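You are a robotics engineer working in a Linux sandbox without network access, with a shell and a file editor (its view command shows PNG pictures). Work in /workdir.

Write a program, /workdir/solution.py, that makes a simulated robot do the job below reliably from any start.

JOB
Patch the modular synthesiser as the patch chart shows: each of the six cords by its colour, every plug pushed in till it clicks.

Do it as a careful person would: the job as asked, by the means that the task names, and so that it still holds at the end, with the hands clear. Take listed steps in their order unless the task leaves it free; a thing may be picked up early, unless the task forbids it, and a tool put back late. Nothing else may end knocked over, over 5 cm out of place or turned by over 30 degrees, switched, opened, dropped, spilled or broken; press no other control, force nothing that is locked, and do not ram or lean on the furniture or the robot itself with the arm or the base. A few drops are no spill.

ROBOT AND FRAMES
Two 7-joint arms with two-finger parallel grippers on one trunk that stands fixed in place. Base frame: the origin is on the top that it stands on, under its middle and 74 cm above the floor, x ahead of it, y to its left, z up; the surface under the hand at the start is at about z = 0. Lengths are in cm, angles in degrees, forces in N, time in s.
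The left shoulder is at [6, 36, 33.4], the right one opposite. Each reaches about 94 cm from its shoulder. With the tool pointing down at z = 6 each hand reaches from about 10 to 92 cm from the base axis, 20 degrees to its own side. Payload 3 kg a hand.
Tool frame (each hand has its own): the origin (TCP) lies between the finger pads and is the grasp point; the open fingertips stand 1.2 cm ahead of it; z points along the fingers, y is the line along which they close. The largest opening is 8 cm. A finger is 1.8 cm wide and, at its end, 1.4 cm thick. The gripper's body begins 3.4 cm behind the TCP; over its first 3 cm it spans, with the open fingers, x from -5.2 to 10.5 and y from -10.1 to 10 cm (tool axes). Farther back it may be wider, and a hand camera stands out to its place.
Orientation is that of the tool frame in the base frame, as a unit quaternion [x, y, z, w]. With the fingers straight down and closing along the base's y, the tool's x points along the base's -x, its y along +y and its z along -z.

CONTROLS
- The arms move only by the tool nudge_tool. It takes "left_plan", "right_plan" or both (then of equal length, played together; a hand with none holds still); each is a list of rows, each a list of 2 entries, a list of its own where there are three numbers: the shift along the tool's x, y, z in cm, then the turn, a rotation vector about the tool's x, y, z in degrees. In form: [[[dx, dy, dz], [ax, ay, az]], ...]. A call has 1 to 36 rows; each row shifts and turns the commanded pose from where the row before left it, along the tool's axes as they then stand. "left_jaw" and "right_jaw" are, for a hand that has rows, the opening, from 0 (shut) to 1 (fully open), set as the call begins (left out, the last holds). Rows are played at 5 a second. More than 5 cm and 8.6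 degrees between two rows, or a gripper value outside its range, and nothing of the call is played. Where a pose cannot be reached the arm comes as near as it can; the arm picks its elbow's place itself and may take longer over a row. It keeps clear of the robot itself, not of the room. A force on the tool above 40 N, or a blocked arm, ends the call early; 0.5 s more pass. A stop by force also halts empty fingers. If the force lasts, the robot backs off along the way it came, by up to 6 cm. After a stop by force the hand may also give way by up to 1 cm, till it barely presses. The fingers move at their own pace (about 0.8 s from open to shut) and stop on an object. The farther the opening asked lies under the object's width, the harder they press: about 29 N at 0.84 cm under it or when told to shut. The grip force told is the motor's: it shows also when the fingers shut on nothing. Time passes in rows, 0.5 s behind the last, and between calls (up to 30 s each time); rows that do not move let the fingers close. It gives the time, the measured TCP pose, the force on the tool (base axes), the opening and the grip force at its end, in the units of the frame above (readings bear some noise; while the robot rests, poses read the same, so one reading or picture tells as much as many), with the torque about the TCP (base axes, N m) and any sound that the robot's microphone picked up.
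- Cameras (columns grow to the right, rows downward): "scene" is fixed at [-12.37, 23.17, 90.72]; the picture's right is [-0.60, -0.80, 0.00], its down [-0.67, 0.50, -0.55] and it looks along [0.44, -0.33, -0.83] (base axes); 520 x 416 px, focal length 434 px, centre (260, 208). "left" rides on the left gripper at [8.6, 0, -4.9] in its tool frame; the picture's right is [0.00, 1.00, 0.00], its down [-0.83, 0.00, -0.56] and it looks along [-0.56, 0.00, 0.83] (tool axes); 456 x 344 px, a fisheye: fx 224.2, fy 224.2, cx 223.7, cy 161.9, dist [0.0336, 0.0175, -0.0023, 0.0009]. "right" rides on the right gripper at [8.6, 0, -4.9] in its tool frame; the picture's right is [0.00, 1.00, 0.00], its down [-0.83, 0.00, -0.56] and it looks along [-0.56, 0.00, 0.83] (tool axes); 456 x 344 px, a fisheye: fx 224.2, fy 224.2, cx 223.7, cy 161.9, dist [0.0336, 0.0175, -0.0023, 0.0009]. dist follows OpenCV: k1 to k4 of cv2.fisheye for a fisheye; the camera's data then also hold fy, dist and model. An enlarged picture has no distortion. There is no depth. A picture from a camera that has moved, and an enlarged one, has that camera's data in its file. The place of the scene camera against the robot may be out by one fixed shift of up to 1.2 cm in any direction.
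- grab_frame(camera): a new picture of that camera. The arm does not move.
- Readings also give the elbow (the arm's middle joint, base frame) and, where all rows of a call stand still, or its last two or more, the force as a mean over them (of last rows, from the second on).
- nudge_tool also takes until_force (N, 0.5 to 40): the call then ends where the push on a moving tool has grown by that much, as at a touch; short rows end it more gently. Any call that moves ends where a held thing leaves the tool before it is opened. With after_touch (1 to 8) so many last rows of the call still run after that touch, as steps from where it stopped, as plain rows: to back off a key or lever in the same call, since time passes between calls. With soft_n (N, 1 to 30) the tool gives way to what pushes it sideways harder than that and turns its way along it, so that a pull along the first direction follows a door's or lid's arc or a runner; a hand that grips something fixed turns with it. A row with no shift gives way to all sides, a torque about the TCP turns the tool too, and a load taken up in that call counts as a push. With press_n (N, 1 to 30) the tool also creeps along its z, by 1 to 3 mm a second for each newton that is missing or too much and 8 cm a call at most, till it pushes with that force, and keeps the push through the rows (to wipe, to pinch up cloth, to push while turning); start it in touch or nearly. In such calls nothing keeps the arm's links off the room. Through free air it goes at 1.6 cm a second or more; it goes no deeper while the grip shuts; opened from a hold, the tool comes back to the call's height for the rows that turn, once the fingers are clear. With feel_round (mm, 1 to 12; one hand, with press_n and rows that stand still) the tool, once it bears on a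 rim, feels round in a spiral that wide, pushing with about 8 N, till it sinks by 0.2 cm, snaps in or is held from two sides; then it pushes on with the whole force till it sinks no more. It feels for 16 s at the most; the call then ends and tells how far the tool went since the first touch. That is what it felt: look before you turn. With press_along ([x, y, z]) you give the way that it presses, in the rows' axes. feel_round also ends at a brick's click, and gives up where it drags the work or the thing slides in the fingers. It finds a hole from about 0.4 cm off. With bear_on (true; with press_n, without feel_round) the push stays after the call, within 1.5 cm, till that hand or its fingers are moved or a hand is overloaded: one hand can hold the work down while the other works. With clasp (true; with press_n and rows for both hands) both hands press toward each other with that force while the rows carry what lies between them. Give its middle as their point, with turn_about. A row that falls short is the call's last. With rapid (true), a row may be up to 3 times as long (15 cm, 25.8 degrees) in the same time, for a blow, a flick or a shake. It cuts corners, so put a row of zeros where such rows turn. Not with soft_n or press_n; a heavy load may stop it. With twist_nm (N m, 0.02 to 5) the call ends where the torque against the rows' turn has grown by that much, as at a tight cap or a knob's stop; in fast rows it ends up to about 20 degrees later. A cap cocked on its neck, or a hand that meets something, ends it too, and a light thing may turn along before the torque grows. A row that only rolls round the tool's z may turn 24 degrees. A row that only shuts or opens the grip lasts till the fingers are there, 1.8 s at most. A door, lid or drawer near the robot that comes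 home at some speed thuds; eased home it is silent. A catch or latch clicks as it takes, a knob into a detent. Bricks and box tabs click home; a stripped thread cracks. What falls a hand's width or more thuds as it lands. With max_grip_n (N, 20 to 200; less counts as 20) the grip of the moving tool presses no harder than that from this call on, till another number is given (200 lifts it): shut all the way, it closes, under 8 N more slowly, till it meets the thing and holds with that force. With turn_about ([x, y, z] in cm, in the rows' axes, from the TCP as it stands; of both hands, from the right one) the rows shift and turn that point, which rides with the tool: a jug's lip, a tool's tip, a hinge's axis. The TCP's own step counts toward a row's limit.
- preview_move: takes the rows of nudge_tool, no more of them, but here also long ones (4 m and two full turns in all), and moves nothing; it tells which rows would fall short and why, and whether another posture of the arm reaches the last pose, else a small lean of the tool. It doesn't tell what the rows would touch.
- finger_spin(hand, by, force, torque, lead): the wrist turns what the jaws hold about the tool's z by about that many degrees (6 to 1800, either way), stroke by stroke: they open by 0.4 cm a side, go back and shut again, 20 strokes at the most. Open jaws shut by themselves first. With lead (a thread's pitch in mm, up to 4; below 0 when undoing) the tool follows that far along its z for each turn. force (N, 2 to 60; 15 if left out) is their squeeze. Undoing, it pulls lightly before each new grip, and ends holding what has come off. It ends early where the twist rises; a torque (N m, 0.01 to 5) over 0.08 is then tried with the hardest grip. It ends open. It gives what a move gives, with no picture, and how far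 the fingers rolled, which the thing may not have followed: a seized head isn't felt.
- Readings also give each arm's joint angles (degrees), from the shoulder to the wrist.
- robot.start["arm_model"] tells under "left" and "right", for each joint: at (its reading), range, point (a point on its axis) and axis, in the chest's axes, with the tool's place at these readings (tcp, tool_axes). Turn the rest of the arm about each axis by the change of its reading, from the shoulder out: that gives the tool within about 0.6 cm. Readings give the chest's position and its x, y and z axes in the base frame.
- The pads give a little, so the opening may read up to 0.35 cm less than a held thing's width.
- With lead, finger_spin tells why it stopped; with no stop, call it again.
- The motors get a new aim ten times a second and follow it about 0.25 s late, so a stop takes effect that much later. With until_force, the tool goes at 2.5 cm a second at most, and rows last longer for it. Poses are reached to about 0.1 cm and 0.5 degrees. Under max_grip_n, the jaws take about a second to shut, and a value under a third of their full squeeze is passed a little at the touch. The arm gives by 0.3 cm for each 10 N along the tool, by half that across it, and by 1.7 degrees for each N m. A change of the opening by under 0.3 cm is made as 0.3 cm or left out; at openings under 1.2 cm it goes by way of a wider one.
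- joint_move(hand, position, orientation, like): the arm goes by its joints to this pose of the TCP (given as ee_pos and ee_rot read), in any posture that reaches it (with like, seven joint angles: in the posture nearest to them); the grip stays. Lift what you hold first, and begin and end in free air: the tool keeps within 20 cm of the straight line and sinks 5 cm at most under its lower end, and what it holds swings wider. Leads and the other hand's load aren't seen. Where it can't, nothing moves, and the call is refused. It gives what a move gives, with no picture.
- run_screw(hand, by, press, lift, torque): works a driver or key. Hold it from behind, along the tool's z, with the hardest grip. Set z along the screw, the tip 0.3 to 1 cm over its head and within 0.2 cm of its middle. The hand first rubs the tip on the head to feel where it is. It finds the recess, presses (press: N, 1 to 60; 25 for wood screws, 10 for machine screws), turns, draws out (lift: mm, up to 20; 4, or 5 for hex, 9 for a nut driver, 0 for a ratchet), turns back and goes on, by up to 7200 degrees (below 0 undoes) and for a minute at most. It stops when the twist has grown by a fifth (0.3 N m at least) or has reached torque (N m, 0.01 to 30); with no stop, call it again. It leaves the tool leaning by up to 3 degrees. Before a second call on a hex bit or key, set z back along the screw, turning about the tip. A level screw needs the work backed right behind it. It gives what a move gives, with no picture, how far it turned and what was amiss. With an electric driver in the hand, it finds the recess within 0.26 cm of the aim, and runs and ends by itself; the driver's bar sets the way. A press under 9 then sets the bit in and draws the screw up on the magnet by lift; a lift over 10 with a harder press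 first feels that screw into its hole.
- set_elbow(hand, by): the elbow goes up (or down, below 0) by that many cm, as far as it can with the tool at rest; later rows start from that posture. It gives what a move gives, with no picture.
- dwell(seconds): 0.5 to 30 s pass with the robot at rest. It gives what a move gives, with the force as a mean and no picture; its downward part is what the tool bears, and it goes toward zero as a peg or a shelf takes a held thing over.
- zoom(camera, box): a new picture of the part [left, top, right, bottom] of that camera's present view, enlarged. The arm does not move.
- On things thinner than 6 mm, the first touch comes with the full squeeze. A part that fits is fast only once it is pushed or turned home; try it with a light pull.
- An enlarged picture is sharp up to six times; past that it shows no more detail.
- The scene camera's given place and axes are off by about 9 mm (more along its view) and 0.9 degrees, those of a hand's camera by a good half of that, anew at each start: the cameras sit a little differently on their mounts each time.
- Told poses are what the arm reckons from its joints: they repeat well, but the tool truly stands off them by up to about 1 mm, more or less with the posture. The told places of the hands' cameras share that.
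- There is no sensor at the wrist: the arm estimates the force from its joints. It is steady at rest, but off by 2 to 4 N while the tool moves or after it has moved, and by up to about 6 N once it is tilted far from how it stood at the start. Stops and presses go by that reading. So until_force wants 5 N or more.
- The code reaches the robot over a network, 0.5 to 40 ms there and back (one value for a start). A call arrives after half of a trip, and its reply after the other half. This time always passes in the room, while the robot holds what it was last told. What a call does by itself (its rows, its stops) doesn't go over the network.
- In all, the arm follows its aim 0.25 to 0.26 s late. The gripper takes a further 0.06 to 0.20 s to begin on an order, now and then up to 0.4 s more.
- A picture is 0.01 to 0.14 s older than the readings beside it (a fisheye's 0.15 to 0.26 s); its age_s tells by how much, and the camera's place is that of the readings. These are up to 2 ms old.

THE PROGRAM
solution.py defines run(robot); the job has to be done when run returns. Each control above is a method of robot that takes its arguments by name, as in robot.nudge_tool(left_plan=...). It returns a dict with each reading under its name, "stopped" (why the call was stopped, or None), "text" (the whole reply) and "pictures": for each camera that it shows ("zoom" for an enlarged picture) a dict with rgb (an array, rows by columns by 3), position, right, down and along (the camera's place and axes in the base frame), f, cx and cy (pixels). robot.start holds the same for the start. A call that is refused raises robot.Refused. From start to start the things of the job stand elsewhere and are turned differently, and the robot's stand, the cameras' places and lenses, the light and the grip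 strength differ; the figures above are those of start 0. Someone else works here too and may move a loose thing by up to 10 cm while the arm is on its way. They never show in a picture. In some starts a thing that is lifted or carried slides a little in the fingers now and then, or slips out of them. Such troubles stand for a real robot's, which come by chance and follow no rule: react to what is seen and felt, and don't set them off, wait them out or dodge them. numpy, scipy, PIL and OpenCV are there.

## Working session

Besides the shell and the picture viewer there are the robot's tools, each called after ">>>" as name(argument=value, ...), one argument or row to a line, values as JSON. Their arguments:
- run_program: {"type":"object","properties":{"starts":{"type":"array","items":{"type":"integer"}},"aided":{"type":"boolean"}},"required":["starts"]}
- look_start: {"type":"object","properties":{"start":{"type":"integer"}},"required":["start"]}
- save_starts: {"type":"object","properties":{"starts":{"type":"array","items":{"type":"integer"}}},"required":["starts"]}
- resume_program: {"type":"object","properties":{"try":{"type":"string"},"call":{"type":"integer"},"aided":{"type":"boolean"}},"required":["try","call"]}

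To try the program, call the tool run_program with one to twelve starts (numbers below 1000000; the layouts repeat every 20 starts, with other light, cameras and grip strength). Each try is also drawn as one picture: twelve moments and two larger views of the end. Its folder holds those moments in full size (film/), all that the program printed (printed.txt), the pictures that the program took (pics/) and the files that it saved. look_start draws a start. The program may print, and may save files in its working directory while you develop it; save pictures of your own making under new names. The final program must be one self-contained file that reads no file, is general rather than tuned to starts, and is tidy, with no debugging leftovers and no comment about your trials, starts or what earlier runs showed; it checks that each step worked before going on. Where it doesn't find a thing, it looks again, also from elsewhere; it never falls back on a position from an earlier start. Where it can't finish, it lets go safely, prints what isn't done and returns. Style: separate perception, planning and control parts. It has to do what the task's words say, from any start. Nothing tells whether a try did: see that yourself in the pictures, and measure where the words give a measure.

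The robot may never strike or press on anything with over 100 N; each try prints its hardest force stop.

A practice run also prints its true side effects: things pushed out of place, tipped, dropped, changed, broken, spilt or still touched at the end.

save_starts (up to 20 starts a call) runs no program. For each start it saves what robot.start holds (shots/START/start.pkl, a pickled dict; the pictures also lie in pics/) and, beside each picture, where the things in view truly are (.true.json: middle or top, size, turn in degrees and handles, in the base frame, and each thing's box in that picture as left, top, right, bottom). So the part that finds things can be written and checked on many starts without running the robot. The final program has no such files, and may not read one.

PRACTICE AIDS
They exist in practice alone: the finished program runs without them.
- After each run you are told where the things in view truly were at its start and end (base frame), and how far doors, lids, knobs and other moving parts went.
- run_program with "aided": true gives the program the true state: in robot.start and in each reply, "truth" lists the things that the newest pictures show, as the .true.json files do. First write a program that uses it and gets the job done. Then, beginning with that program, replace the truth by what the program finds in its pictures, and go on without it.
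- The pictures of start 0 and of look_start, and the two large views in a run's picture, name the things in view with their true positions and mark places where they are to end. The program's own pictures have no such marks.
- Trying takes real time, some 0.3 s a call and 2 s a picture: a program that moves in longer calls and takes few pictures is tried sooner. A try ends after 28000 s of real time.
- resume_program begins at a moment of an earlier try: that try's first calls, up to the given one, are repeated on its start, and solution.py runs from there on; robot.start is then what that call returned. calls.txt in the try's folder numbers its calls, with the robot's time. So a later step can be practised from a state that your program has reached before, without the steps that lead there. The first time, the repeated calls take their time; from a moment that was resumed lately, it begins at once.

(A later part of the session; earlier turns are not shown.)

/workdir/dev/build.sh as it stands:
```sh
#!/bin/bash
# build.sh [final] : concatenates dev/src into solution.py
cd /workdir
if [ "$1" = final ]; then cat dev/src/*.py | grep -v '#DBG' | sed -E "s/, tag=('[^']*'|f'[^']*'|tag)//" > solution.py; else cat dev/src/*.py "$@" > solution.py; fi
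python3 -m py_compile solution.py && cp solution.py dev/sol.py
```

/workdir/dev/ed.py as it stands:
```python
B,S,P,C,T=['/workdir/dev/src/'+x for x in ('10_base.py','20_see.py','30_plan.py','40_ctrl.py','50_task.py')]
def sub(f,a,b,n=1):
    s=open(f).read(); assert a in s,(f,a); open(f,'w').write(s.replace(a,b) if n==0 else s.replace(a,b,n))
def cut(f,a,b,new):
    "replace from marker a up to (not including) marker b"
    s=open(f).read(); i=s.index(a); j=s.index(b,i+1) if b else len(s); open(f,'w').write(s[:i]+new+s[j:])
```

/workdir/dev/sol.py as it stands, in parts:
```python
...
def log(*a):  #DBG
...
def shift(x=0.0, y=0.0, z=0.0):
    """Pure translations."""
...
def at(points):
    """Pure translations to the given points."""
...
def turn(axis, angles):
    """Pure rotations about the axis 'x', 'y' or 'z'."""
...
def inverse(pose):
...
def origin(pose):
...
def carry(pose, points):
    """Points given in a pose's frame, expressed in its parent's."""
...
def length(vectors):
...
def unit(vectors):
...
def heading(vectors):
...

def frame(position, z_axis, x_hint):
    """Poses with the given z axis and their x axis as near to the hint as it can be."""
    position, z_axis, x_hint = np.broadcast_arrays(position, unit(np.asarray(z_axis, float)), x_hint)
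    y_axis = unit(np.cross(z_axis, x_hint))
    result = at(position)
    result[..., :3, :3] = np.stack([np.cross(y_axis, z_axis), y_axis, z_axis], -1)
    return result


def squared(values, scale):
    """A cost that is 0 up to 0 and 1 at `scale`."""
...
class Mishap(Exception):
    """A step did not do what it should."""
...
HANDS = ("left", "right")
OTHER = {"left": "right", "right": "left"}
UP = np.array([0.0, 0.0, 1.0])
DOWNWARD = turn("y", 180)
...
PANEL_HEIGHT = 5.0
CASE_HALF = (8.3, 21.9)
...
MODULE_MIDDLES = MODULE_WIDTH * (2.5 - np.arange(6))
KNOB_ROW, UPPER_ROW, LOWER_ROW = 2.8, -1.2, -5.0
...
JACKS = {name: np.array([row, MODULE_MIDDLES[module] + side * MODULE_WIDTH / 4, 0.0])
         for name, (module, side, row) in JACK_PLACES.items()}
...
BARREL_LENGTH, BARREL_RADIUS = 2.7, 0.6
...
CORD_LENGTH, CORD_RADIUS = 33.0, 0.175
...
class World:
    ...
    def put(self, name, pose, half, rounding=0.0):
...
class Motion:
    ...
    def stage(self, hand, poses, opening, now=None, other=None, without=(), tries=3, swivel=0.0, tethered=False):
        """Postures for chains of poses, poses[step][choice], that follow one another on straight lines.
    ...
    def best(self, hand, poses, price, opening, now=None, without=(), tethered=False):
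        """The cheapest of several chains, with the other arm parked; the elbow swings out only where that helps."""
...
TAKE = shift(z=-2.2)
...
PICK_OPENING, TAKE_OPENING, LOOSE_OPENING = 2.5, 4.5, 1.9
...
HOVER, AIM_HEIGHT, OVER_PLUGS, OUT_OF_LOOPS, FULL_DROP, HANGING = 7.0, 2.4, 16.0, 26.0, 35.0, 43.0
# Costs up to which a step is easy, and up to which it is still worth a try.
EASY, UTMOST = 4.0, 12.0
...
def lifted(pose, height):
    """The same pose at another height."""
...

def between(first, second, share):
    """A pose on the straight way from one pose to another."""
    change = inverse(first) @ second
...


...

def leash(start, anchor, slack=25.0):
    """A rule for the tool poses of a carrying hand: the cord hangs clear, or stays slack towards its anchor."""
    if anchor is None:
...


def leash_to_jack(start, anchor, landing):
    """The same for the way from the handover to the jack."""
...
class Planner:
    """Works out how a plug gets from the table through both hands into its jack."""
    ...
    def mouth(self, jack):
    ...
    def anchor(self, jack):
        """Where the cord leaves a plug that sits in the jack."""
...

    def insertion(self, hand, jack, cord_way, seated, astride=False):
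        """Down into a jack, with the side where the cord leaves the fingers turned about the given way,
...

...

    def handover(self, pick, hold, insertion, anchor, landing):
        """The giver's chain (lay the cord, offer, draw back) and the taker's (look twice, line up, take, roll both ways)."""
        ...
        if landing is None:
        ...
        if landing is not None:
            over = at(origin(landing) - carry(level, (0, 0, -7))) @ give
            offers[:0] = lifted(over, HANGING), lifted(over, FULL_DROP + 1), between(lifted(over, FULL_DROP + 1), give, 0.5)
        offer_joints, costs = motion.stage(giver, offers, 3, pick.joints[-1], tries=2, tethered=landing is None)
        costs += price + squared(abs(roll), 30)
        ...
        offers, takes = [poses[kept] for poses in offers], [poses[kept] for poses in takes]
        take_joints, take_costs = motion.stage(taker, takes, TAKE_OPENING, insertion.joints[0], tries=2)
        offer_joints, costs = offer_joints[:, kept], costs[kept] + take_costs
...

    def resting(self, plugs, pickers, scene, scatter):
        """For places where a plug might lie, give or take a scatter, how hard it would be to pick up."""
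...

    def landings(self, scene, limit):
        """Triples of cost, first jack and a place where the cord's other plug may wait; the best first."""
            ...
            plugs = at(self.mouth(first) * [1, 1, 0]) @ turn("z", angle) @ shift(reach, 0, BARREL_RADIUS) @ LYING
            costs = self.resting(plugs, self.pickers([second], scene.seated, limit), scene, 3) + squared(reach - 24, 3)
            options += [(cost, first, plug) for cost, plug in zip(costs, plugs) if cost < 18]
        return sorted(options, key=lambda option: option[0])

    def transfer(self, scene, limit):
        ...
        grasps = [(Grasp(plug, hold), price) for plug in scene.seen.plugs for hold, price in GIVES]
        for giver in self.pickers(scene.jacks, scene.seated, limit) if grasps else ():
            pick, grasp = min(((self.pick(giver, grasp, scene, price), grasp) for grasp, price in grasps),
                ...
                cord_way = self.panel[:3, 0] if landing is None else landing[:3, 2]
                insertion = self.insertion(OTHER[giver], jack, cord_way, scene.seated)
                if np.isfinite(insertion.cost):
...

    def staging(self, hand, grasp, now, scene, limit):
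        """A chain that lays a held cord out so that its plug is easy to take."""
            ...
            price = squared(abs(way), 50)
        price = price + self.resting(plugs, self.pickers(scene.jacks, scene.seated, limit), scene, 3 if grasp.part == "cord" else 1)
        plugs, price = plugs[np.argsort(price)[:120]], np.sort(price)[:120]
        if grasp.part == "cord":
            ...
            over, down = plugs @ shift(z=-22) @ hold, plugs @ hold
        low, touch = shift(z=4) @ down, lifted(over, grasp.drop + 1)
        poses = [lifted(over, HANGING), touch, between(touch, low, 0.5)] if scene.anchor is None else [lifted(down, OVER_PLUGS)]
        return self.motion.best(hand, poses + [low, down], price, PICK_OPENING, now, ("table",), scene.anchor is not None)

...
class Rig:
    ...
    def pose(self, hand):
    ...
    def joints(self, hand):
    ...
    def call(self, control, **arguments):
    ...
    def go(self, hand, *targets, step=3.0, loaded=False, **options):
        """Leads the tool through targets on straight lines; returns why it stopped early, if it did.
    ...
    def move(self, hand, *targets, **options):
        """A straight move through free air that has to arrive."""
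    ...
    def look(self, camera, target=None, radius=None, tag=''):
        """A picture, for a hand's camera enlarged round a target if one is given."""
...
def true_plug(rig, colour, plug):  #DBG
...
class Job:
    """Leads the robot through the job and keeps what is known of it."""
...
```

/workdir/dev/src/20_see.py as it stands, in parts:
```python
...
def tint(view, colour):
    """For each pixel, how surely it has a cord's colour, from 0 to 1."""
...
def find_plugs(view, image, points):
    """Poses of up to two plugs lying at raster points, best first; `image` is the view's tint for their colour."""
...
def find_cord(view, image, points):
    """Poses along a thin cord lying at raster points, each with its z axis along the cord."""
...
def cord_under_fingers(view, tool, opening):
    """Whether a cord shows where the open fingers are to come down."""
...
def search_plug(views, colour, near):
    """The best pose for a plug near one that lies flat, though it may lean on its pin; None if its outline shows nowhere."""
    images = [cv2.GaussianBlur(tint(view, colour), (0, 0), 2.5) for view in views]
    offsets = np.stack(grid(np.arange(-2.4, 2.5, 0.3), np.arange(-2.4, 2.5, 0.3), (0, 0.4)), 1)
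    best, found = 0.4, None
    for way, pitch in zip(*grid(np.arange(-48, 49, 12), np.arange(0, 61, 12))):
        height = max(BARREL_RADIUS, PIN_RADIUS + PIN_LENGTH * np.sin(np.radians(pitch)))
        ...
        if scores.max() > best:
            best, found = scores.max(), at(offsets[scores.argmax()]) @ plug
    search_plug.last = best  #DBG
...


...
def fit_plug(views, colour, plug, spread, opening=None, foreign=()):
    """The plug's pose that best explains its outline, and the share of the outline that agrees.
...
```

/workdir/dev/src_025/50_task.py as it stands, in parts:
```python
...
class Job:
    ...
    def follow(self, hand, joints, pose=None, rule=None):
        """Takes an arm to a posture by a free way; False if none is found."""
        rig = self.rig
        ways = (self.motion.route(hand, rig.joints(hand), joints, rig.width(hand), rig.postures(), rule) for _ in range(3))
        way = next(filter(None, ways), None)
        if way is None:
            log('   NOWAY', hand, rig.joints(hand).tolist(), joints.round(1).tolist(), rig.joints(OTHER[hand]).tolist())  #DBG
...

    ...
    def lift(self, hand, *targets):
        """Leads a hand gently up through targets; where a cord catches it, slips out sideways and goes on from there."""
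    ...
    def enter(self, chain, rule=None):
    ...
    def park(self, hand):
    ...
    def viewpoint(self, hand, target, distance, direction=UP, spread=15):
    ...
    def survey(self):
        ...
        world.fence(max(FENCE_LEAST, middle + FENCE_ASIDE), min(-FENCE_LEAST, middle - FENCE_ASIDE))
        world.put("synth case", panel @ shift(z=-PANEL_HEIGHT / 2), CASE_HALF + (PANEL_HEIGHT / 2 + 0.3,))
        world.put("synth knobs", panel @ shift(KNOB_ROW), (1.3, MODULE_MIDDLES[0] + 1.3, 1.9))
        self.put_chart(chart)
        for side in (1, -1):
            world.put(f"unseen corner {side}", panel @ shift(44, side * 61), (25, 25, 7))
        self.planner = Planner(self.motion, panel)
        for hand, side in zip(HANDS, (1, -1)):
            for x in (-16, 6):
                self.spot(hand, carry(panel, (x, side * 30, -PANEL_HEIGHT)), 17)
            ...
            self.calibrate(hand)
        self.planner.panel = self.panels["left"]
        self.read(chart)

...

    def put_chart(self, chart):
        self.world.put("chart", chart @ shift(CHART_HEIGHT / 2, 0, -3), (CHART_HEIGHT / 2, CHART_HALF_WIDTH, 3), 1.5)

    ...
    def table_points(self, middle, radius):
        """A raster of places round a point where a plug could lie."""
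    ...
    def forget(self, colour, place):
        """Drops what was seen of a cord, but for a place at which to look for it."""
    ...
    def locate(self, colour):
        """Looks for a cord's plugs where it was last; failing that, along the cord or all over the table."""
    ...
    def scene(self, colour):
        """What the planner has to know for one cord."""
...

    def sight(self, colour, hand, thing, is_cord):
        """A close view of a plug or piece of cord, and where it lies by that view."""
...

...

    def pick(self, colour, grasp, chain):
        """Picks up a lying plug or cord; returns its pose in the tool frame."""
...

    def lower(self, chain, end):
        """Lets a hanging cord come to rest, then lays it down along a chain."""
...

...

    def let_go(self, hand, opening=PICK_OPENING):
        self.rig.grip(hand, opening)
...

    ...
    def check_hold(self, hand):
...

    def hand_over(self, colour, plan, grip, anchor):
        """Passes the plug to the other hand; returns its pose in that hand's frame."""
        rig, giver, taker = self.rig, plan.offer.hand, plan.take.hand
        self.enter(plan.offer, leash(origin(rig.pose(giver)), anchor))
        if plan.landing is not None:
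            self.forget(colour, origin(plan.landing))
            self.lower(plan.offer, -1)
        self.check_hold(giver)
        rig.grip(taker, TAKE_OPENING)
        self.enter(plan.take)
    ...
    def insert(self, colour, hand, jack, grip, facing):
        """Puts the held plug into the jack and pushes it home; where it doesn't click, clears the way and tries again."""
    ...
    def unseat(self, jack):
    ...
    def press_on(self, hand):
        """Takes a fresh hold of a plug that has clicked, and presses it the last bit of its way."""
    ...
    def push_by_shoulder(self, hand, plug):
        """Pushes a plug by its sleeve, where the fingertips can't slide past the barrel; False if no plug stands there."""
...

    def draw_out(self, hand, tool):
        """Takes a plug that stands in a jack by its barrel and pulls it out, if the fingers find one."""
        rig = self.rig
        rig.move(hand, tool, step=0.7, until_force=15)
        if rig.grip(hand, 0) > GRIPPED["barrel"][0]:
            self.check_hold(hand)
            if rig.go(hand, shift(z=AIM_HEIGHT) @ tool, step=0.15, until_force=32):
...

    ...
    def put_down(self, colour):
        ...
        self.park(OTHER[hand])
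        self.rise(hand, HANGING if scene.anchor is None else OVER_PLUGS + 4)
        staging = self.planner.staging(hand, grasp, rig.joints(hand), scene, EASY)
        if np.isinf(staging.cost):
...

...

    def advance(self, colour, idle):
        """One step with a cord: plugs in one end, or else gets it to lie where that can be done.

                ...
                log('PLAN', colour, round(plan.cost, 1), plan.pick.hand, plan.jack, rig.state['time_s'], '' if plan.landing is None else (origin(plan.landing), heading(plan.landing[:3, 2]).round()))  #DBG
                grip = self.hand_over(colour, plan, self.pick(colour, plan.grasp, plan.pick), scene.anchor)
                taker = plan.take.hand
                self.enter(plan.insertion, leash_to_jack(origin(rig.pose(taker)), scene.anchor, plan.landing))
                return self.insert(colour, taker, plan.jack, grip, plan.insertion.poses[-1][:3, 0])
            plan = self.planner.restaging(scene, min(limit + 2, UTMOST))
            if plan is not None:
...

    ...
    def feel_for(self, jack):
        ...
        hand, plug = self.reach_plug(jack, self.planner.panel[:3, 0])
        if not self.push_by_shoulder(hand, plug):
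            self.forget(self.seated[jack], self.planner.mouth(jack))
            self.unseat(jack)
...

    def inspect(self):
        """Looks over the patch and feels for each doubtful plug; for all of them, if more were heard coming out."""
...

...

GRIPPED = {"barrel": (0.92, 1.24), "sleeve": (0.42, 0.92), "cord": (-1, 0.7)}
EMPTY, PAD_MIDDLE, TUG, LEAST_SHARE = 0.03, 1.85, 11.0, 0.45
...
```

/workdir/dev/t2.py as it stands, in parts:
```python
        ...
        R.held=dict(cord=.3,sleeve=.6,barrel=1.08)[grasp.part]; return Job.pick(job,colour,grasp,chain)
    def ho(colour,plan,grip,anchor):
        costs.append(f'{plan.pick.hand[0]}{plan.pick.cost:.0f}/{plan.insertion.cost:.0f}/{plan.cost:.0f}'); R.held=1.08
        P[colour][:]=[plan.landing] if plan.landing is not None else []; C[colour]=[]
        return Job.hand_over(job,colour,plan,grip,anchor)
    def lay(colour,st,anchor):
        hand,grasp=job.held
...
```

```bash
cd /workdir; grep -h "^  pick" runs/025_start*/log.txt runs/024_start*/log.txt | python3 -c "
import sys,re,numpy as np
L=[l for l in sys.stdin]
s=np.array([float(re.search(r'share ([\d.]+)',l).group(1)) for l in L])
print(len(s),np.percentile(s,[0,1,2,5,10,25,50,75]))
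for l,x in zip(L,s):
    if x<0.6: print(l.strip()[:200])
"; cat dev/t26.py; cat dev/mock.py
```

```text
478 [0.32   0.4831 0.54   0.5785 0.597  0.65   0.72   0.81  ]
pick green right [42.2  24.67  1.17] pitch 7.4 rise 0.52 share 0.56 vs planned [ 0.29 -0.17  0.57] ERR [ 0.24 -0.05 -0.14] tilt 3.6
pick green right [ 36.96 -57.34   0.55] pitch 5.0 rise -0.0 share 0.53 vs planned [-0.04 -0.04 -0.05] ERR [-0.14 -0.13 -0.09] tilt -5.0
pick green left [ 34.63 -33.85   0.6 ] pitch 0.0 rise 0.0 share 0.43 vs planned [0.16 0.71 0.  ] ERR [-1.   -0.72 -0.52] tilt 35.0
pick red right [26.22 18.38  0.4 ] pitch -4.6 rise -0.0 share 0.58 vs planned [ 0.01 -0.02 -0.2 ] ERR [-0.1  -0.02  0.04] tilt -4.6
pick purple right [27.88 21.36  0.43] pitch -9.2 rise 0.2 share 0.58 vs planned [-0.01 -0.38 -0.17]
pick purple right [ 37.11 -31.13   0.6 ] pitch 0.0 rise 0.2 share 0.32 vs planned [-0.2  0.   0. ]
pick purple left [ 38.49 -33.04   0.6 ] pitch 0.0 rise 0.2 share 0.4 vs planned [0.29 0.26 0.  ]
pick green right [36.66 34.62  0.57] pitch 4.4 rise -0.0 share 0.54 vs planned [ 0.28  0.04 -0.03] ERR [-0.12  0.02 -0.07] tilt -4.4
pick green right [ 41.23 -39.58   0.38] pitch -16.4 rise -0.0 share 0.59 vs planned [-0.07  0.38 -0.22] ERR [-0.22 -0.13 -0.11] tilt 0.6
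pick green right [ 49.6  -39.95   0.47] pitch 0.9 rise -0.0 share 0.56 vs planned [-0.01 -0.05 -0.13] ERR [-0.15  0.04 -0.09] tilt -0.9
pick blue right [26.69 19.19  0.46] pitch -0.8 rise -0.0 share 0.59 vs planned [ 0.27 -0.14 -0.14] ERR [-0.23 -0.04 -0.19] tilt 5.2
pick blue right [33.76 14.44  0.51] pitch -13.9 rise 0.0 share 0.58 vs planned [ 0.12 -0.26 -0.09] ERR [-0.14 -0.06 -0.14] tilt 4.1
pick red right [38.88 20.58  0.53] pitch 4.5 rise -0.0 share 0.56 vs planned [ 0.13 -0.12 -0.07] ERR [-0.15 -0.03 -0.14] tilt -4.5
pick purple right [ 49.99 -33.77   0.42] pitch -2.6 rise 0.2 share 0.58 vs planned [ 0.09  0.06 -0.18]
pick red right [39.31 37.54  0.52] pitch -4.0 rise -0.0 share 0.57 vs planned [-0.06 -0.15 -0.08] ERR [-0.11 -0.04 -0.13] tilt 3.0
pick blue right [36.04 18.54  0.49] pitch -9.1 rise -0.0 share 0.59 vs planned [-0.   -0.2  -0.11] ERR [-0.24  0.03 -0.08] tilt 4.9
pick purple right [ 33.93 -68.01   0.55] pitch -4.9 rise -0.0 share 0.57 vs planned [-0.1  -0.1  -0.05]
pick red left [ 36.2  -20.71   0.52] pitch 5.2 rise -0.0 share 0.57 vs planned [-0.21  0.1  -0.08] ERR [-0.18 -0.11 -0.11] tilt -5.2
pick blue left [41.61 42.19  0.5 ] pitch 2.6 rise -0.0 share 0.58 vs planned [ 0.18  0.08 -0.1 ] ERR [-0.15 -0.07 -0.09] tilt -2.6
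pick blue left [ 42.73 -19.73   0.54] pitch 4.7 rise -0.0 share 0.56 vs planned [-0.    0.16 -0.06] ERR [-0.15 -0.09 -0.11] tilt -4.7
pick green right [ 34.16 -64.91   0.51] pitch 2.1 rise -0.0 share 0.55 vs planned [-0.07 -0.06 -0.09] ERR [-0.13 -0.02 -0.1 ] tilt -2.1
pick blue right [42.56 29.72  0.46] pitch -6.4 rise -0.0 share 0.51 vs planned [ 0.05 -0.22 -0.14] ERR [-0.21 -0.08 -0.05] tilt 2.6
pick purple right [ 41.28 -40.26   0.63] pitch 3.2 rise 0.0 share 0.59 vs planned [-0.03 -0.18  0.03]
pick green right [ 35.84 -62.83   0.52] pitch 3.1 rise 0.2 share 0.46 vs planned [ 0.14  0.08 -0.08] ERR [-0.14 -0.05 -0.24] tilt -3.1
pick red right [42.01 36.37  0.5 ] pitch -10.4 rise -0.0 share 0.54 vs planned [-0.25 -0.3  -0.1 ] ERR [-0.1  -0.07 -0.09] tilt 1.6
pick blue right [39.63 11.3   0.43] pitch 1.2 rise -0.0 share 0.58 vs planned [ 0.14 -0.08 -0.17] ERR [-0.19  0.1  -0.14] tilt -1.2
pick green left [19.28 -8.42  0.39] pitch -14.3 rise 0.0 share 0.57 vs planned [-0.07  0.1  -0.21] ERR [-0.22 -0.01 -0.02] tilt 2.7
pick red right [ 40.8  -38.31   1.04] pitch 16.2 rise 0.33 share 0.58 vs planned [0.19 0.06 0.44] ERR [-0.16  0.04 -0.13] tilt -29.2
pick green right [52.67  7.08  0.56] pitch 2.9 rise -0.0 share 0.59 vs planned [ 0.04 -0.05 -0.04] ERR [-0.1   0.09  0.07] tilt -2.9
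pick green right [21.97 20.14  0.41] pitch -2.0 rise -0.0 share 0.57 vs planned [ 0.24  0.17 -0.19] ERR [-0.16 -0.14 -0.07] tilt -2.0
pick purple right [ 35.36 -66.77   0.73] pitch 3.9 rise 0.2 share 0.51 vs planned [ 0.22 -0.03  0.13]
pick purple right [44.87 -9.66  0.54] pitch 3.3 rise -0.0 share 0.59 vs planned [-0.06 -0.05 -0.06]
pick red right [37.12 12.42  0.57] pitch 2.6 rise -0.0 share 0.57 vs planned [ 0.05 -0.23 -0.03] ERR [-0.08 -0.01 -0.09] tilt -2.6
pick blue right [44.79 12.95  0.62] pitch 4.1 rise -0.0 share 0.59 vs planned [0.11 0.01 0.02] ERR [-0.07  0.11  0.01] tilt -4.1
pick blue right [49.8   9.47  0.6 ] pitch 3.1 rise -0.0 share 0.59 vs planned [-0.05  0.11  0.  ] ERR [-0.06  0.04  0.  ] tilt -3.1
pick blue right [43.76 21.45  0.4 ] pitch -0.4 rise -0.0 share 0.58 vs planned [ 0.06  0.19 -0.2 ] ERR [-0.19 -0.1  -0.07] tilt -0.4
pick blue right [33.75 30.86  0.54] pitch -9.7 rise 0.0 share 0.55 vs planned [ 0.26 -0.25 -0.06] ERR [-0.19  0.   -0.2 ] tilt 6.3
pick green left [ 44.1  -28.4    0.67] pitch 9.4 rise -0.0 share 0.59 vs planned [-0.1   0.01  0.07] ERR [-0.14  0.03  0.05] tilt -9.4
pick green right [ 43.91 -28.95   0.53] pitch 4.2 rise -0.0 share 0.58 vs planned [ 0.16 -0.15 -0.07] ERR [-0.15 -0.01 -0.09] tilt -4.2
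pick red right [ 44.4  -34.01   0.6 ] pitch 4.3 rise -0.0 share 0.58 vs planned [0.03 0.09 0.  ] ERR [-0.09  0.02  0.01] tilt -4.3
pick blue right [48.31 14.79  0.38] pitch -0.6 rise -0.0 share 0.58 vs planned [ 0.19  0.31 -0.22] ERR [-0.21  0.   -0.08] tilt -0.6
pick red left [40.91 37.96  0.57] pitch 4.6 rise -0.0 share 0.59 vs planned [-0.07 -0.09 -0.03] ERR [-0.12 -0.01 -0.12] tilt -4.6
pick red right [33.91 18.37  0.47] pitch -14.3 rise 0.2 share 0.58 vs planned [ 0.35  0.1  -0.13] ERR [-0.17  0.08 -0.13] tilt 3.7
pick blue right [45.68  4.85  0.35] pitch 1.1 rise -0.0 share 0.45 vs planned [ 0.35  0.32 -0.25] ERR [-0.26 -0.04 -0.26] tilt -1.1
pick green right [ 39.17 -31.14   0.49] pitch 3.2 rise -0.0 share 0.59 vs planned [ 0.1  -0.13 -0.11] ERR [-0.18 -0.07 -0.09] tilt -3.2
pick blue left [ 36.8  -20.56   0.5 ] pitch 2.4 rise 0.2 share 0.54 vs planned [-0.15  0.15 -0.1 ] ERR [-0.15  0.14 -0.15] tilt -2.4
pick purple right [ 49.3  -14.8    0.67] pitch 4.5 rise 0.0 share 0.59 vs planned [-0.24  0.02  0.07]
pick yellow left [ 25.96 -11.25   1.22] pitch -22.1 rise 0.77 share 0.49 vs planned [0.05 0.24 0.62] ERR [-0.88  0.2  -0.49] tilt 39.9
from dl import *
import re
sol.log=lambda *a:0
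def V(f):
    v=lv(f); v.cast=v.rec['cast']; return v
ims=[]
for names in (('86/v053','86/v054'),('86/v056','86/v057'),('86/v059','86/v060'),('86/v062','86/v063'),('86/v185',),('86/v199',),('86/v229',),('81/v185',),('99/v087',),('81/v217',),('86/v249',)):
    vs=[V(glob.glob('/workdir/runs/025_start'+n+'*')[0]) for n in names]; note=vs[0].rec['note']; c=note['colour']
    t=time.time(); p=search_plug(vs,c,note['thing']); t=time.time()-t
    if p is None: print(names,None,note['part']); continue
    q,share=fit_plug(vs,c,p,(0.25,0.35,0.4,6,8)); T=[x for x in things(vs[-1]) if x['name']==c+' patch plug']; m=carry(q,(0,0,-1.2))
    x=min(T,key=lambda x:length(np.array(x['centre'])-m),default=None)
    print(names,round(t,1),'score',round(search_plug.last,2),'share',round(share,2),'pitch',np.degrees(np.arcsin(q[2,2])).round(),m,x and (x['centre'],x['tilt']))
    ims+=draw_fit(3)
out(ims,5)
import pickle,numpy as np,copy
from scipy.spatial.transform import Rotation
class Refused(Exception): pass
class Mock:
    Refused=Refused
    def __init__(s,sol,n):
        s.sol=sol; s.start=pickle.load(open(f'/workdir/shots/{n}/start.pkl','rb')); st=s.start
        s.arms={h:sol.Arm(st['arm_model'][h],np.array(st['chest position']),np.random.default_rng(0)) for h in sol.HANDS}
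        s.q={h:np.array(st[h+'_joint angles']) for h in sol.HANDS}; s.w={h:8. for h in sol.HANDS}; s.t=0; s.calls=0
    def T(s,h): return s.arms[h].forward(s.q[h][None])[0][0]
    def reply(s,stopped=None,text=''):
        r=dict(stopped=stopped,text=text,time_s=round(s.t,1),pictures={}); s.calls+=1
        for h in s.q:
            T=s.T(h); r[h+'_ee_pos']=list(T[:3,3]); r[h+'_ee_rot']=list(Rotation.from_matrix(T[:3,:3]).as_quat()); r[h+'_joint angles']=list(s.q[h]); r[h+'_width']=s.w[h]; r[h+'_force']=[0,0,0]; r[h+'_grip_force']=0
        return r
    def nudge_tool(s,**k):
        for h in s.q:
            if h+'_plan' not in k: continue
            rows=k[h+'_plan']; assert 1<=len(rows)<=36
            if h+'_jaw' in k: s.w[h]=max(k[h+'_jaw']*8,getattr(s,'held',1.07))
            T=s.T(h)
            for d,a in rows:
                assert np.linalg.norm(d)<=5 and np.linalg.norm(a)<=8.6
                T=T@s.sol.at(d)@s.sol.spin(a); s.q[h]=s.arms[h].solve(T[None],s.q[h][None],5)[0][0]; s.t+=.2
        s.t+=.5
        return s.reply(text='heard: snap' if k.get('press_n',0)>15 else '')
    def joint_move(s,hand,position,orientation,like):
        T=s.sol.at(position); T[:3,:3]=Rotation.from_quat(orientation).as_matrix()
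        q,ok=s.arms[hand].solve(T[None],np.array([like]),4)
        if not ok[0]: raise Refused('ik')
        s.t+=1+np.abs(q[0]-s.q[hand]).max()/50; s.q[hand]=q[0]; return s.reply()
    def dwell(s,seconds): s.t+=seconds; return s.reply()
    def grab_frame(s,camera): return dict(pictures={camera:s.start['pictures'][camera]})
    def zoom(s,camera,box): return dict(pictures={'zoom':s.start['pictures'][camera]})
```

```bash
cd /workdir/dev; cat > /tmp/e1.py <<'EOF'
import sys; sys.path.insert(0,'/workdir/dev')
from ed import *
# --- perception
sub(S,'''    """The best pose for a plug near one that lies flat, though it may lean on its pin; None if its outline shows nowhere."""''',
 '''    """The best pose for a plug near one that lies flat, though it may lean on its pin: a list of one, or none."""''')
sub(S,"    best, found = 0.4, None\n","    best, found = 0.6, []\n")
sub(S,"            best, found = scores.max(), at(offsets[scores.argmax()]) @ plug","            best, found = scores.max(), [at(offsets[scores.argmax()]) @ plug]")
# --- planning
sub(P,'''def between(first, second, share):''','''def levelled(plug, grasp):
    """A plug's pose as if it lay flat on the table, turned about the place where it is to be grasped."""
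    along = min(carry(grasp.hold, (0, 0, 0.8))[2], -0.4)
    return frame(carry(plug, (0, 0, along)), plug[:3, 2] * [1, 1, 0], UP) @ shift(z=-along)


def slackened(poses, anchor):
    """The same poses, drawn level towards an anchor till a cord between them is sure to be slack."""
    offset = (anchor - origin(poses)) * [1, 1, 0]
    return at(unit(offset) * np.maximum(length(offset) - SLACK, 0)[..., None]) @ poses


def between(first, second, share):''')
sub(P,"# Costs up to which a step is easy","SLACK = 14.0\n# Costs up to which a step is easy")
cut(P,"    def insertion(self","    def handover(self",'''    def insertion(self, hand, jack, cord_way, seated, anchor=None, astride=False):
        """Down into a jack, with the side where the cord leaves the fingers turned about the given way and not so far
        from its anchor that it would be taut; or with the fingers astride a cord that runs that way."""
        tools = self.panel @ at(JACKS[jack]) @ turn("z", np.arange(0, 360, 10)) @ DOWNWARD @ TAKE
        tops, off = lifted(tools, OVER_PLUGS), angle_between(-tools[:, :3, 0], cord_way)
        price = squared(75 - abs(off - 90), 20) if astride else squared(off - 25, 75)
        for other in set(seated) - {jack}:
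            x, y, _ = carry(inverse(tools), self.mouth(other)).T
            price += 1.5 * ((x > 0) & (x < 6) & (abs(y) < 1.6)) + squared(4.2 - np.hypot(2 * x, y), 0.8)
        poses = [tops, shift(z=AIM_HEIGHT) @ tools, tools]
        if anchor is not None:
            away = angle_between(-tools[:, :3, 0], (anchor - self.mouth(jack)) * [1, 1, 0])
            price += squared(length(origin(tops) - anchor) + 11 * (away / 180) ** 2 - 25, 1.5)
            poses.insert(0, slackened(tops, anchor))
        return self.motion.best(hand, poses, price, LOOSE_OPENING, None, ("synth", f"plug {jack}"))

    def pickers(self, jacks, seated, anchor, limit):
        """The hands whose partner can put a plug into one of the jacks, within a limit if either can, and at what cost."""
        costs = {OTHER[hand]: min(self.insertion(hand, jack, self.panel[:3, 0], seated, anchor).cost for jack in jacks)
                 for hand in HANDS}
        return {hand: cost for hand, cost in costs.items() if cost < max(limit, min(costs.values()) + 1)}

''')
sub(B,'''def frame(position, z_axis, x_hint):''','''def angle_between(first, second):
    return np.degrees(np.arccos(np.clip((unit(first) * unit(second)).sum(-1), -1, 1)))


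def frame(position, z_axis, x_hint):''')
sub(P,'''            over = at(origin(landing) - carry(level, (0, 0, -7))) @ give
            offers[:0] = lifted(over, HANGING), lifted(over, FULL_DROP + 1), between(lifted(over, FULL_DROP + 1), give, 0.5)
''','''            offers[:0] = letting_down(at(origin(landing) - carry(level, (0, 0, -7))) @ give, give)
''')
sub(P,'''def leash(start, anchor, slack=25.0):''','''def letting_down(over, end):
    """The poses by which a hand lets a hanging cord touch down where it stands over it, and pays it out towards an end."""
    touch = lifted(over, FULL_DROP + 1)
    return [lifted(over, HANGING), touch, between(touch, end, 0.5)]


def leash(start, anchor, slack=25.0):''')
sub(P,"motion.stage(taker, takes, TAKE_OPENING, insertion.joints[0], tries=2)","motion.stage(taker, takes, TAKE_OPENING, insertion.joints[0], tries=2, tethered=True)")
sub(P,'''    def resting(self, plugs''','''    def relaying(self, offer, miss):
        """The giver's chain again, with the cord let down elsewhere to make up for where its end came to lie."""
        share = np.array([0.8, 0.55, 0.3])
        poses = letting_down(at(-share[:, None] * miss * [1, 1, 0]) @ offer.poses[0], offer.poses[-2]) + list(offer.poses[-2:])
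        chain = self.motion.best(offer.hand, poses, 3 * (0.8 - share) * length(miss), 3, offer.joints[0])
        return chain if np.isfinite(chain.cost) else offer

    def resting(self, plugs''')
sub(P,'''            costs = self.resting(plugs, self.pickers([second], scene.seated, limit), scene, 3) + squared(reach - 24, 3)
            options += [(cost, first, plug) for cost, plug in zip(costs, plugs) if cost < 18]
''','''            pickers = self.pickers([second], scene.seated, self.anchor(first), limit)
            costs = self.resting(plugs, pickers, scene, 3) + squared(reach - 24, 3)
            options += [(cost + min(pickers.values()), first, plug) for cost, plug in zip(costs, plugs) if pickers and cost < 18]
''')
sub(P,"for giver in self.pickers(scene.jacks, scene.seated, limit) if grasps","for giver in self.pickers(scene.jacks, scene.seated, scene.anchor, limit) if grasps")
sub(P,"self.insertion(OTHER[giver], jack, cord_way, scene.seated)","self.insertion(OTHER[giver], jack, cord_way, scene.seated, scene.anchor)")
sub(P,'''        price = price + self.resting(plugs, self.pickers(scene.jacks, scene.seated, limit), scene, 3 if grasp.part == "cord" else 1)
''','''        pickers = self.pickers(scene.jacks, scene.seated, scene.anchor, limit)
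        price = price + self.resting(plugs, pickers, scene, 3 if grasp.part == "cord" else 1)
''')
sub(P,'''        low, touch = shift(z=4) @ down, lifted(over, grasp.drop + 1)
        poses = [lifted(over, HANGING), touch, between(touch, low, 0.5)] if scene.anchor is None else [lifted(down, OVER_PLUGS)]
''','''        low, top = shift(z=4) @ down, lifted(down, OVER_PLUGS)
        poses = letting_down(over, low, grasp.drop) if scene.anchor is None else [slackened(top, scene.anchor), top]
''')
sub(P,'''def letting_down(over, end):''','''def letting_down(over, end, drop=FULL_DROP):''')
sub(P,'''    touch = lifted(over, FULL_DROP + 1)
    return [lifted''','''    touch = lifted(over, drop + 1)
    return [lifted''')
# --- task
sub(T,'''        world.put("synth case", panel @ shift(z=-PANEL_HEIGHT / 2), CASE_HALF + (PANEL_HEIGHT / 2 + 0.3,))
        world.put("synth knobs", panel @ shift(KNOB_ROW), (1.3, MODULE_MIDDLES[0] + 1.3, 1.9))
''','''        self.put_synth(panel)
''')
sub(T,'''        self.planner = Planner(self.motion, panel)
        for hand, side in zip(HANDS, (1, -1)):
            for x in (-16, 6):''','''        for hand, side in zip(HANDS, (1, -1)):
            for x in (-16, 6):''')
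sub(T,'''        self.planner.panel = self.panels["left"]
''','''        self.put_synth(self.panels["left"])
''')
sub(T,'''    def put_chart(self, chart):''','''    def put_synth(self, panel):
        self.world.put("synth case", panel @ shift(z=-PANEL_HEIGHT / 2), CASE_HALF + (PANEL_HEIGHT / 2 + 0.3,))
        self.world.put("synth knobs", panel @ shift(KNOB_ROW), (1.3, MODULE_MIDDLES[0] + 1.3, 1.9))
        self.planner = Planner(self.motion, panel)

    def put_chart(self, chart):''')
cut(T,"    def sight(self","    def pick(self",'''    def sight(self, colour, hand, thing, grasp):
        """A close view of a plug or piece of cord, and where it lies by that view."""
        is_cord = grasp.part == "cord"
        middle = carry(thing, (0, 0, 0 if is_cord else -BARREL_LENGTH / 2))
        view, points = self.rig.look(hand, middle, 5.5, tag='pick'), self.table_points(middle, 4)
        if is_cord:
            pieces = find_cord(view, tint(view, colour), points - (BARREL_RADIUS - CORD_RADIUS) * UP)
            found = [frame(origin(piece), way * piece[:3, 2], UP) for piece in pieces for way in (1, -1)]
        else:
            found = find_plugs(view, tint(view, colour), points)
        found = [pose for pose in found if length(origin(pose) - origin(thing)) < 2.5 and pose[:3, 2] @ thing[:3, 2] > 0.88]
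        if not found and not is_cord:
            found = [levelled(plug, grasp) for plug in search_plug([view], colour, thing)]
            log('  searched', search_plug.last, found and origin(found[0]))  #DBG
        if not found:
            raise Mishap("it does not lie where it did")
        return view, min(found, key=lambda pose: length(origin(pose) - origin(thing)))

    def approach(self, colour, hand, grasp):
        """Looks at a thing sidelong and from close above; returns its pose, and the tool's for grasping it."""
        self.rig.note = dict(colour=colour, part=grasp.part, thing=grasp.thing)  #DBG
        first, thing = self.sight(colour, hand, grasp.thing, grasp)
        self.rig.move(hand, thing @ grasp.hold @ shift(z=-3.5), opening=grasp.opening)
        second, thing = self.sight(colour, hand, thing, grasp)
        if grasp.part == "cord":
            return thing, thing @ grasp.hold
        plug, share = fit_lying_plug([first, second], colour, thing)
        if share < 0.4:
            raise Mishap("it does not look like a plug from close by")
        level = levelled(plug, grasp)
        tool = lifted(level, BARREL_RADIUS) @ grasp.hold
        rise = level[2, 3] - BARREL_RADIUS
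        rise = max(rise * (rise > 0.2), 0.2 * cord_under_fingers(second, tool, grasp.opening))
        log('  pick', colour, hand, origin(plug), 'pitch', np.degrees(np.arcsin(plug[2, 2])).round(1), 'rise', round(rise, 2), 'share', round(share, 2), 'vs planned', origin(plug) - origin(grasp.thing), true_plug(self.rig, colour, plug))  #DBG
        return plug, shift(z=rise) @ tool

''')
open(S,'a').write('''

def fit_lying_plug(views, colour, near):
    """The same for a plug on the table, which may lean on its pin where it doesn't seem to lie flat."""
    spread = (0.25, 0.35, 0.4, 6, 8)
    flat, share = fit_plug(views, colour, near, spread)
    others = [fit_plug(views, colour, plug, spread) for plug in search_plug(views, colour, near)] if share < 0.6 else []
    return next((fit for fit in others if fit[1] > share + 0.05), (flat, share))
''')
cut(T,"    def lower(self","    def let_go(self",'''    def lower(self, chain):
        """Lets a hanging cord come to rest, then lays it down along a chain, but for its last step."""
        self.rig.call("dwell", seconds=3)
        self.rig.move(chain.hand, *chain.poses[1:-1], step=1.5)

    def lay(self, colour, staging, anchor):
        """Lays the held cord out where its plug can be taken."""
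        rig, (hand, grasp), down = self.rig, self.held, staging.poses[-1]
        self.enter(staging, leash(origin(rig.pose(hand)), anchor))
        self.forget(colour, origin(staging.poses[0] if grasp.part == "cord" else down))
        if anchor is None:
            self.lower(staging)
        else:
            rig.move(hand, *staging.poses[1:-1], step=1.0, until_force=TUG)
        rig.go(hand, shift(z=0.15) @ down, step=0.6, until_force=12)
        self.let_go(hand)
        self.rise(hand)

''')
sub(T,'''    def hand_over(self, colour, plan, grip, anchor):
        """Passes the plug to the other hand; returns its pose in that hand's frame."""
        rig, giver, taker = self.rig, plan.offer.hand, plan.take.hand
        self.enter(plan.offer, leash(origin(rig.pose(giver)), anchor))
        if plan.landing is not None:
            self.forget(colour, origin(plan.landing))
            self.lower(plan.offer, -1)
        self.check_hold(giver)
''','''    def loose_end(self, colour, hand, landing):
        """Looks for a cord's plug round the place where it was to come down; returns it in a list, None if out of sight."""
        goal = carry(landing, (0, 0, -BARREL_LENGTH / 2))
        chain = self.viewpoint(hand, goal, 38, spread=30)
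        if np.isinf(chain.cost):
            return None
        self.enter(chain)
        self.rig.note = dict(colour=colour, landing=landing)  #DBG
        view = self.rig.look(hand, goal, 15, tag='tail')
        return find_plugs(view, tint(view, colour), self.table_points(goal, 15))[:1]

    def land(self, colour, plan, scene, limit):
        """Lays down the loose end of the held cord, and anew while the other hand sees that it can't be taken there."""
        offer, taker, planner = plan.offer, plan.take.hand, self.planner
        self.forget(colour, origin(plan.landing))
        for leeway in (0, 2, 4):
            self.lower(offer)
            self.check_hold(offer.hand)
            ends = self.loose_end(colour, taker, plan.landing)
            log('  tail', colour, 'planned', origin(plan.landing), heading(plan.landing[:3, 2]).round(), None if ends is None else (origin(ends), heading(ends[:, :3, 2]).round()), true_plug(self.rig, colour, plan.landing))  #DBG
            if ends is None:
                return
            if len(ends) and planner.will_do(ends[0], plan, scene, limit, leeway):
                return self.forget(colour, origin(ends[0]))
            self.park(taker)
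            self.lift(offer.hand, *offer.poses[-3::-1])
            offer = planner.relaying(offer, origin(ends[0]) - origin(plan.landing) if len(ends) else planner.short(plan.landing))
            log('RELAY', colour, origin(offer.poses[0]) - origin(plan.offer.poses[0]), self.rig.state['time_s'])  #DBG
            self.rig.move(offer.hand, offer.poses[0], step=1.5)
        if limit < EASY + 4:
            raise Mishap("its loose end does not come to lie well")
        self.lower(offer)

    def hand_over(self, colour, plan, grip):
        """Passes the plug to the other hand; returns its pose in that hand's frame."""
        rig, giver, taker = self.rig, plan.offer.hand, plan.take.hand
        self.check_hold(giver)
''')
sub(P,'''    def landings(self, scene, limit):''','''    def will_do(self, end, plan, scene, limit, leeway):
        """Whether a cord's loose end, where it has come to lie, will be about as easy to take as the plan had it."""
        pickers = self.pickers(set(scene.jacks) - {plan.jack}, scene.seated, self.anchor(plan.jack), limit)
        found, planned = self.resting(np.array([end, plan.landing]), pickers, scene, 1)
        reach = length((origin(end) - self.mouth(plan.jack))[:2])
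        log('   will do?', round(found, 1), round(planned, 1), 'reach', round(reach, 1))  #DBG
        return found + squared(reach - 29, 1.5) < max(planned, 1) + 3 + leeway

    def short(self, landing):
        """The miss to assume for a loose end that is not to be seen: it has caught on the case."""
        local = carry(inverse(self.panel), origin(landing))[:2]
        return 5 * unit(carry(self.panel, np.r_[np.clip(local, np.negative(CASE_HALF), CASE_HALF), 0]) - lifted(landing, PANEL_HEIGHT)[:3, 3])

    def landings(self, scene, limit):''')
sub(T,'''                grip = self.hand_over(colour, plan, self.pick(colour, plan.grasp, plan.pick), scene.anchor)
                taker = plan.take.hand
                self.enter(plan.insertion, leash_to_jack(origin(rig.pose(taker)), scene.anchor, plan.landing))
                return self.insert(colour, taker, plan.jack, grip, plan.insertion.poses[-1][:3, 0])
''','''                return self.carry_out(colour, plan, scene, EASY + 1.5 * idle)
''')
sub(T,'''        """
        rig = self.rig
        self.locate(colour)
''','''        """
        rig = self.rig  #DBG
        self.locate(colour)
''')
sub(T,'''    def advance(self, colour, idle):''','''    def carry_out(self, colour, plan, scene, limit):
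        """Takes a plug from the table through both hands into its jack."""
        rig, giver, taker = self.rig, plan.offer.hand, plan.take.hand
        grip = self.pick(colour, plan.grasp, plan.pick)
        self.enter(plan.offer, leash(origin(rig.pose(giver)), scene.anchor))
        if scene.anchor is None:
            self.land(colour, plan, scene, limit)
        grip = self.hand_over(colour, plan, grip)
        self.enter(plan.insertion, leash_to_jack(origin(rig.pose(taker)), scene.anchor, plan.landing))
        if scene.anchor is not None:
            rig.move(taker, plan.insertion.poses[1], step=1.0, until_force=TUG)
        self.insert(colour, taker, plan.jack, grip, plan.insertion.poses[-1][:3, 0])

    def advance(self, colour, idle):''')
sub(T,'''        self.rise(hand, HANGING if scene.anchor is None else OVER_PLUGS + 4)
''','''        self.rise(hand, HANGING if scene.anchor is None else OVER_PLUGS)
        if scene.anchor is not None:
            self.lift(hand, slackened(rig.pose(hand), scene.anchor))
            self.rise(hand, OVER_PLUGS + 4)
''')
sub(T,'"sleeve": (0.42, 0.92)','"sleeve": (0.48, 0.92)')
sub(T,'''    def draw_out(self, hand, tool):
        """Takes a plug that stands in a jack by its barrel and pulls it out, if the fingers find one."""
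        rig = self.rig
        rig.move(hand, tool, step=0.7, until_force=15)
        if rig.grip(hand, 0) > GRIPPED["barrel"][0]:
''','''    def take_standing(self, hand, tool):
        """Closes the fingers where the barrel of a plug should stand in its jack; tells whether they find one."""
        self.rig.move(hand, tool, step=0.7, until_force=15)
        return self.rig.grip(hand, 0) > GRIPPED["barrel"][0]

    def draw_out(self, hand, tool):
        """Pulls a plug out of its jack, if the fingers find one."""
        rig = self.rig
        if self.take_standing(hand, tool):
''')
cut(T,"        if not self.push_by_shoulder(hand, plug):\n            self.forget(self.seated[jack]","    def inspect(self)",'''        if self.push_by_shoulder(hand, plug) or self.take_standing(hand, plug @ TAKE):
            self.press_on(hand)
            self.pulled += self.rig.clicks > clicks
        else:
            self.rig.grip(hand, LOOSE_OPENING)
            self.forget(self.seated[jack], self.planner.mouth(jack))
            self.unseat(jack)
        self.rise(hand)

''')
EOF
python3 /tmp/e1.py && cd .. && dev/build.sh && grep -n "def land" -A26 dev/src/50_task.py
```

```text
354:    def land(self, colour, plan, scene, limit):
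355-        """Lays down the loose end of the held cord, and anew while the other hand sees that it can't be taken there."""
356-        offer, taker, planner = plan.offer, plan.take.hand, self.planner
357-        self.forget(colour, origin(plan.landing))
358-        for leeway in (0, 2, 4):
359-            self.lower(offer)
360-            self.check_hold(offer.hand)
361-            ends = self.loose_end(colour, taker, plan.landing)
362-            log('  tail', colour, 'planned', origin(plan.landing), heading(plan.landing[:3, 2]).round(), None if ends is None else (origin(ends), heading(ends[:, :3, 2]).round()), true_plug(self.rig, colour, plan.landing))  #DBG
363-            if ends is None:
364-                return
365-            if len(ends) and planner.will_do(ends[0], plan, scene, limit, leeway):
366-                return self.forget(colour, origin(ends[0]))
367-            self.park(taker)
368-            self.lift(offer.hand, *offer.poses[-3::-1])
369-            offer = planner.relaying(offer, origin(ends[0]) - origin(plan.landing) if len(ends) else planner.short(plan.landing))
370-            log('RELAY', colour, origin(offer.poses[0]) - origin(plan.offer.poses[0]), self.rig.state['time_s'])  #DBG
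371-            self.rig.move(offer.hand, offer.poses[0], step=1.5)
372-        if limit < EASY + 4:
373-            raise Mishap("its loose end does not come to lie well")
374-        self.lower(offer)
375-
376-    def hand_over(self, colour, plan, grip):
377-        """Passes the plug to the other hand; returns its pose in that hand's frame."""
378-        rig, giver, taker = self.rig, plan.offer.hand, plan.take.hand
379-        self.check_hold(giver)
380-        rig.grip(taker, TAKE_OPENING)
```

```bash
cd /workdir/dev; cat > /tmp/e2.py <<'EOF'
import sys; sys.path.insert(0,'/workdir/dev')
from ed import *
sub(T,"def land(self, colour, plan, scene, limit):","def land(self, colour, plan, scene, idle):")
sub(T,"planner.will_do(ends[0], plan, scene, limit, leeway)","planner.will_do(ends[0], plan, scene, leeway + idle)")
sub(T,"        if limit < EASY + 4:\n","        if idle < 3:\n")
sub(T,"def carry_out(self, colour, plan, scene, limit):","def carry_out(self, colour, plan, scene, idle):")
sub(T,"self.land(colour, plan, scene, limit)","self.land(colour, plan, scene, idle)")
sub(T,"self.carry_out(colour, plan, scene, EASY + 1.5 * idle)","self.carry_out(colour, plan, scene, idle)")
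sub(P,"def will_do(self, end, plan, scene, limit, leeway):","def will_do(self, end, plan, scene, leeway):")
sub(P,"scene.seated, self.anchor(plan.jack), limit)\n        found","scene.seated, self.anchor(plan.jack), EASY)\n        found")
sub(P,'''        local = carry(inverse(self.panel), origin(landing))[:2]
        return 5 * unit(carry(self.panel, np.r_[np.clip(local, np.negative(CASE_HALF), CASE_HALF), 0]) - lifted(landing, PANEL_HEIGHT)[:3, 3])
''','''        x, y, z = carry(inverse(self.panel), origin(landing))
        return 5 * unit(carry(self.panel, (*np.clip((x, y), np.negative(CASE_HALF), CASE_HALF), z)) - origin(landing))
''')
f='/workdir/dev/t2.py'
sub(f,'''    def ho(colour,plan,grip,anchor):
        costs.append(f'{plan.pick.hand[0]}{plan.pick.cost:.0f}/{plan.insertion.cost:.0f}/{plan.cost:.0f}'); R.held=1.08
        P[colour][:]=[plan.landing] if plan.landing is not None else []; C[colour]=[]
        return Job.hand_over(job,colour,plan,grip,anchor)
''','''    rng=np.random.default_rng(n); SC=float(os.environ.get('SC',0))
    def ho(colour,plan,grip):
        costs.append(f'{plan.pick.hand[0]}{plan.pick.cost:.0f}/{plan.insertion.cost:.0f}/{plan.cost:.0f}'); R.held=1.08
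        if plan.landing is None: P[colour][:]=[]
        return Job.hand_over(job,colour,plan,grip)
    def ld(colour,plan,scene,idle):
        C[colour]=[]; R.held=1.08; bias=np.r_[rng.normal(0,SC,2),0]
        def low(chain):
            Job.lower(job,chain); P[colour][:]=[at(bias+origin(chain.poses[0])-origin(plan.offer.poses[0]))@plan.landing@turn('x',rng.normal(0,7*SC))]
            if chain is not plan.offer: costs.append('R')
        def le(*a):
            r=Job.loose_end(job,*a)
            if r is None: costs.append('blind')
            return r if r is None else np.reshape(r,(-1,4,4))
        job.lower=low; job.loose_end=le
        try: Job.land(job,colour,plan,scene,idle)
        finally: del job.lower
    job.land=ld; sol.search_plug=lambda *a:[]; sol.search_plug.last=0
''')
EOF
python3 /tmp/e2.py && cd .. && dev/build.sh && cd tmp/m && (SC=3 python3 ../../dev/t2.py 0 1 6 10 > a.txt 2>&1 & SC=3 python3 ../../dev/t2.py 0 18 19 0 > b.txt 2>&1; wait; cat a.txt b.txt)
```

```text
1 -16.0 (rc0:6) r1/0/12 (rb1:9) r2/0/5 | (rb0:3) blind r1/1/14 (rs1:5) (rs0:6) (rb1:6) (rb0:4) | (rc0:3) r1/0/3 r1/0/3 | (rb0:3) r1/0/4 r1/0/4 | (rb1:1) r0/0/4 r1/1/11 | blind r4/4/17 r2/0/8 | ['orange'] sim 1376 cpu 47
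6 -5.0 (rc1:8) blind r2/0/11 (rb1:3) r1/0/3 | (lb0:2) blind r2/0/12 r2/0/4 | (rb0:4) r2/0/4 r3/2/6 | (rb0:4) r2/2/6 r1/0/3 | (rb0:2) r2/0/3 r1/0/3 | r2/0/5 r3/0/5 | [] sim 1313 cpu 43
10 -16.0 (lb1:2) R r1/0/8 r2/0/4 | (rb0:2) blind r0/0/5 r2/0/4 | (lb2:2) r1/0/4 r3/0/5 | r2/0/3 r1/0/3 | (lb1:1) r1/0/3 r1/0/3 | blind r2/0/4 r1/0/2 | [] sim 1265 cpu 35
18 -5.0 (rc0:9) r3/0/6 r2/0/4 | (lb0:6) R R r2/0/5 r1/0/3 | (rb1:3) R r1/0/3 l1/0/2 | (rs0:8) l4/0/5 r2/0/5 | r2/0/4 r1/0/4 | r2/0/6 l2/0/4 | [] sim 1318 cpu 34
19 -6.0 (rc0:9) blind r1/0/9 (rs0:5) (rb0:2) r1/0/3 | (ls0:3) r1/0/11 r1/0/3 | (rb2:4) l3/0/4 r2/0/4 | (rs0:8) r2/2/6 r2/0/4 | R r2/0/3 r2/0/4 | blind r2/0/5 r3/0/5 | [] sim 1340 cpu 39
0 -16.0 (rc0:5) r1/0/6 r1/0/3 | (rb0:4) r1/0/7 r1/0/4 | (rb0:5) r3/0/6 r4/0/6 | (rc0:3) r0/0/3 r1/0/4 | R r2/0/4 r2/0/4 | r1/1/7 r2/0/5 | [] sim 1279 cpu 34
```

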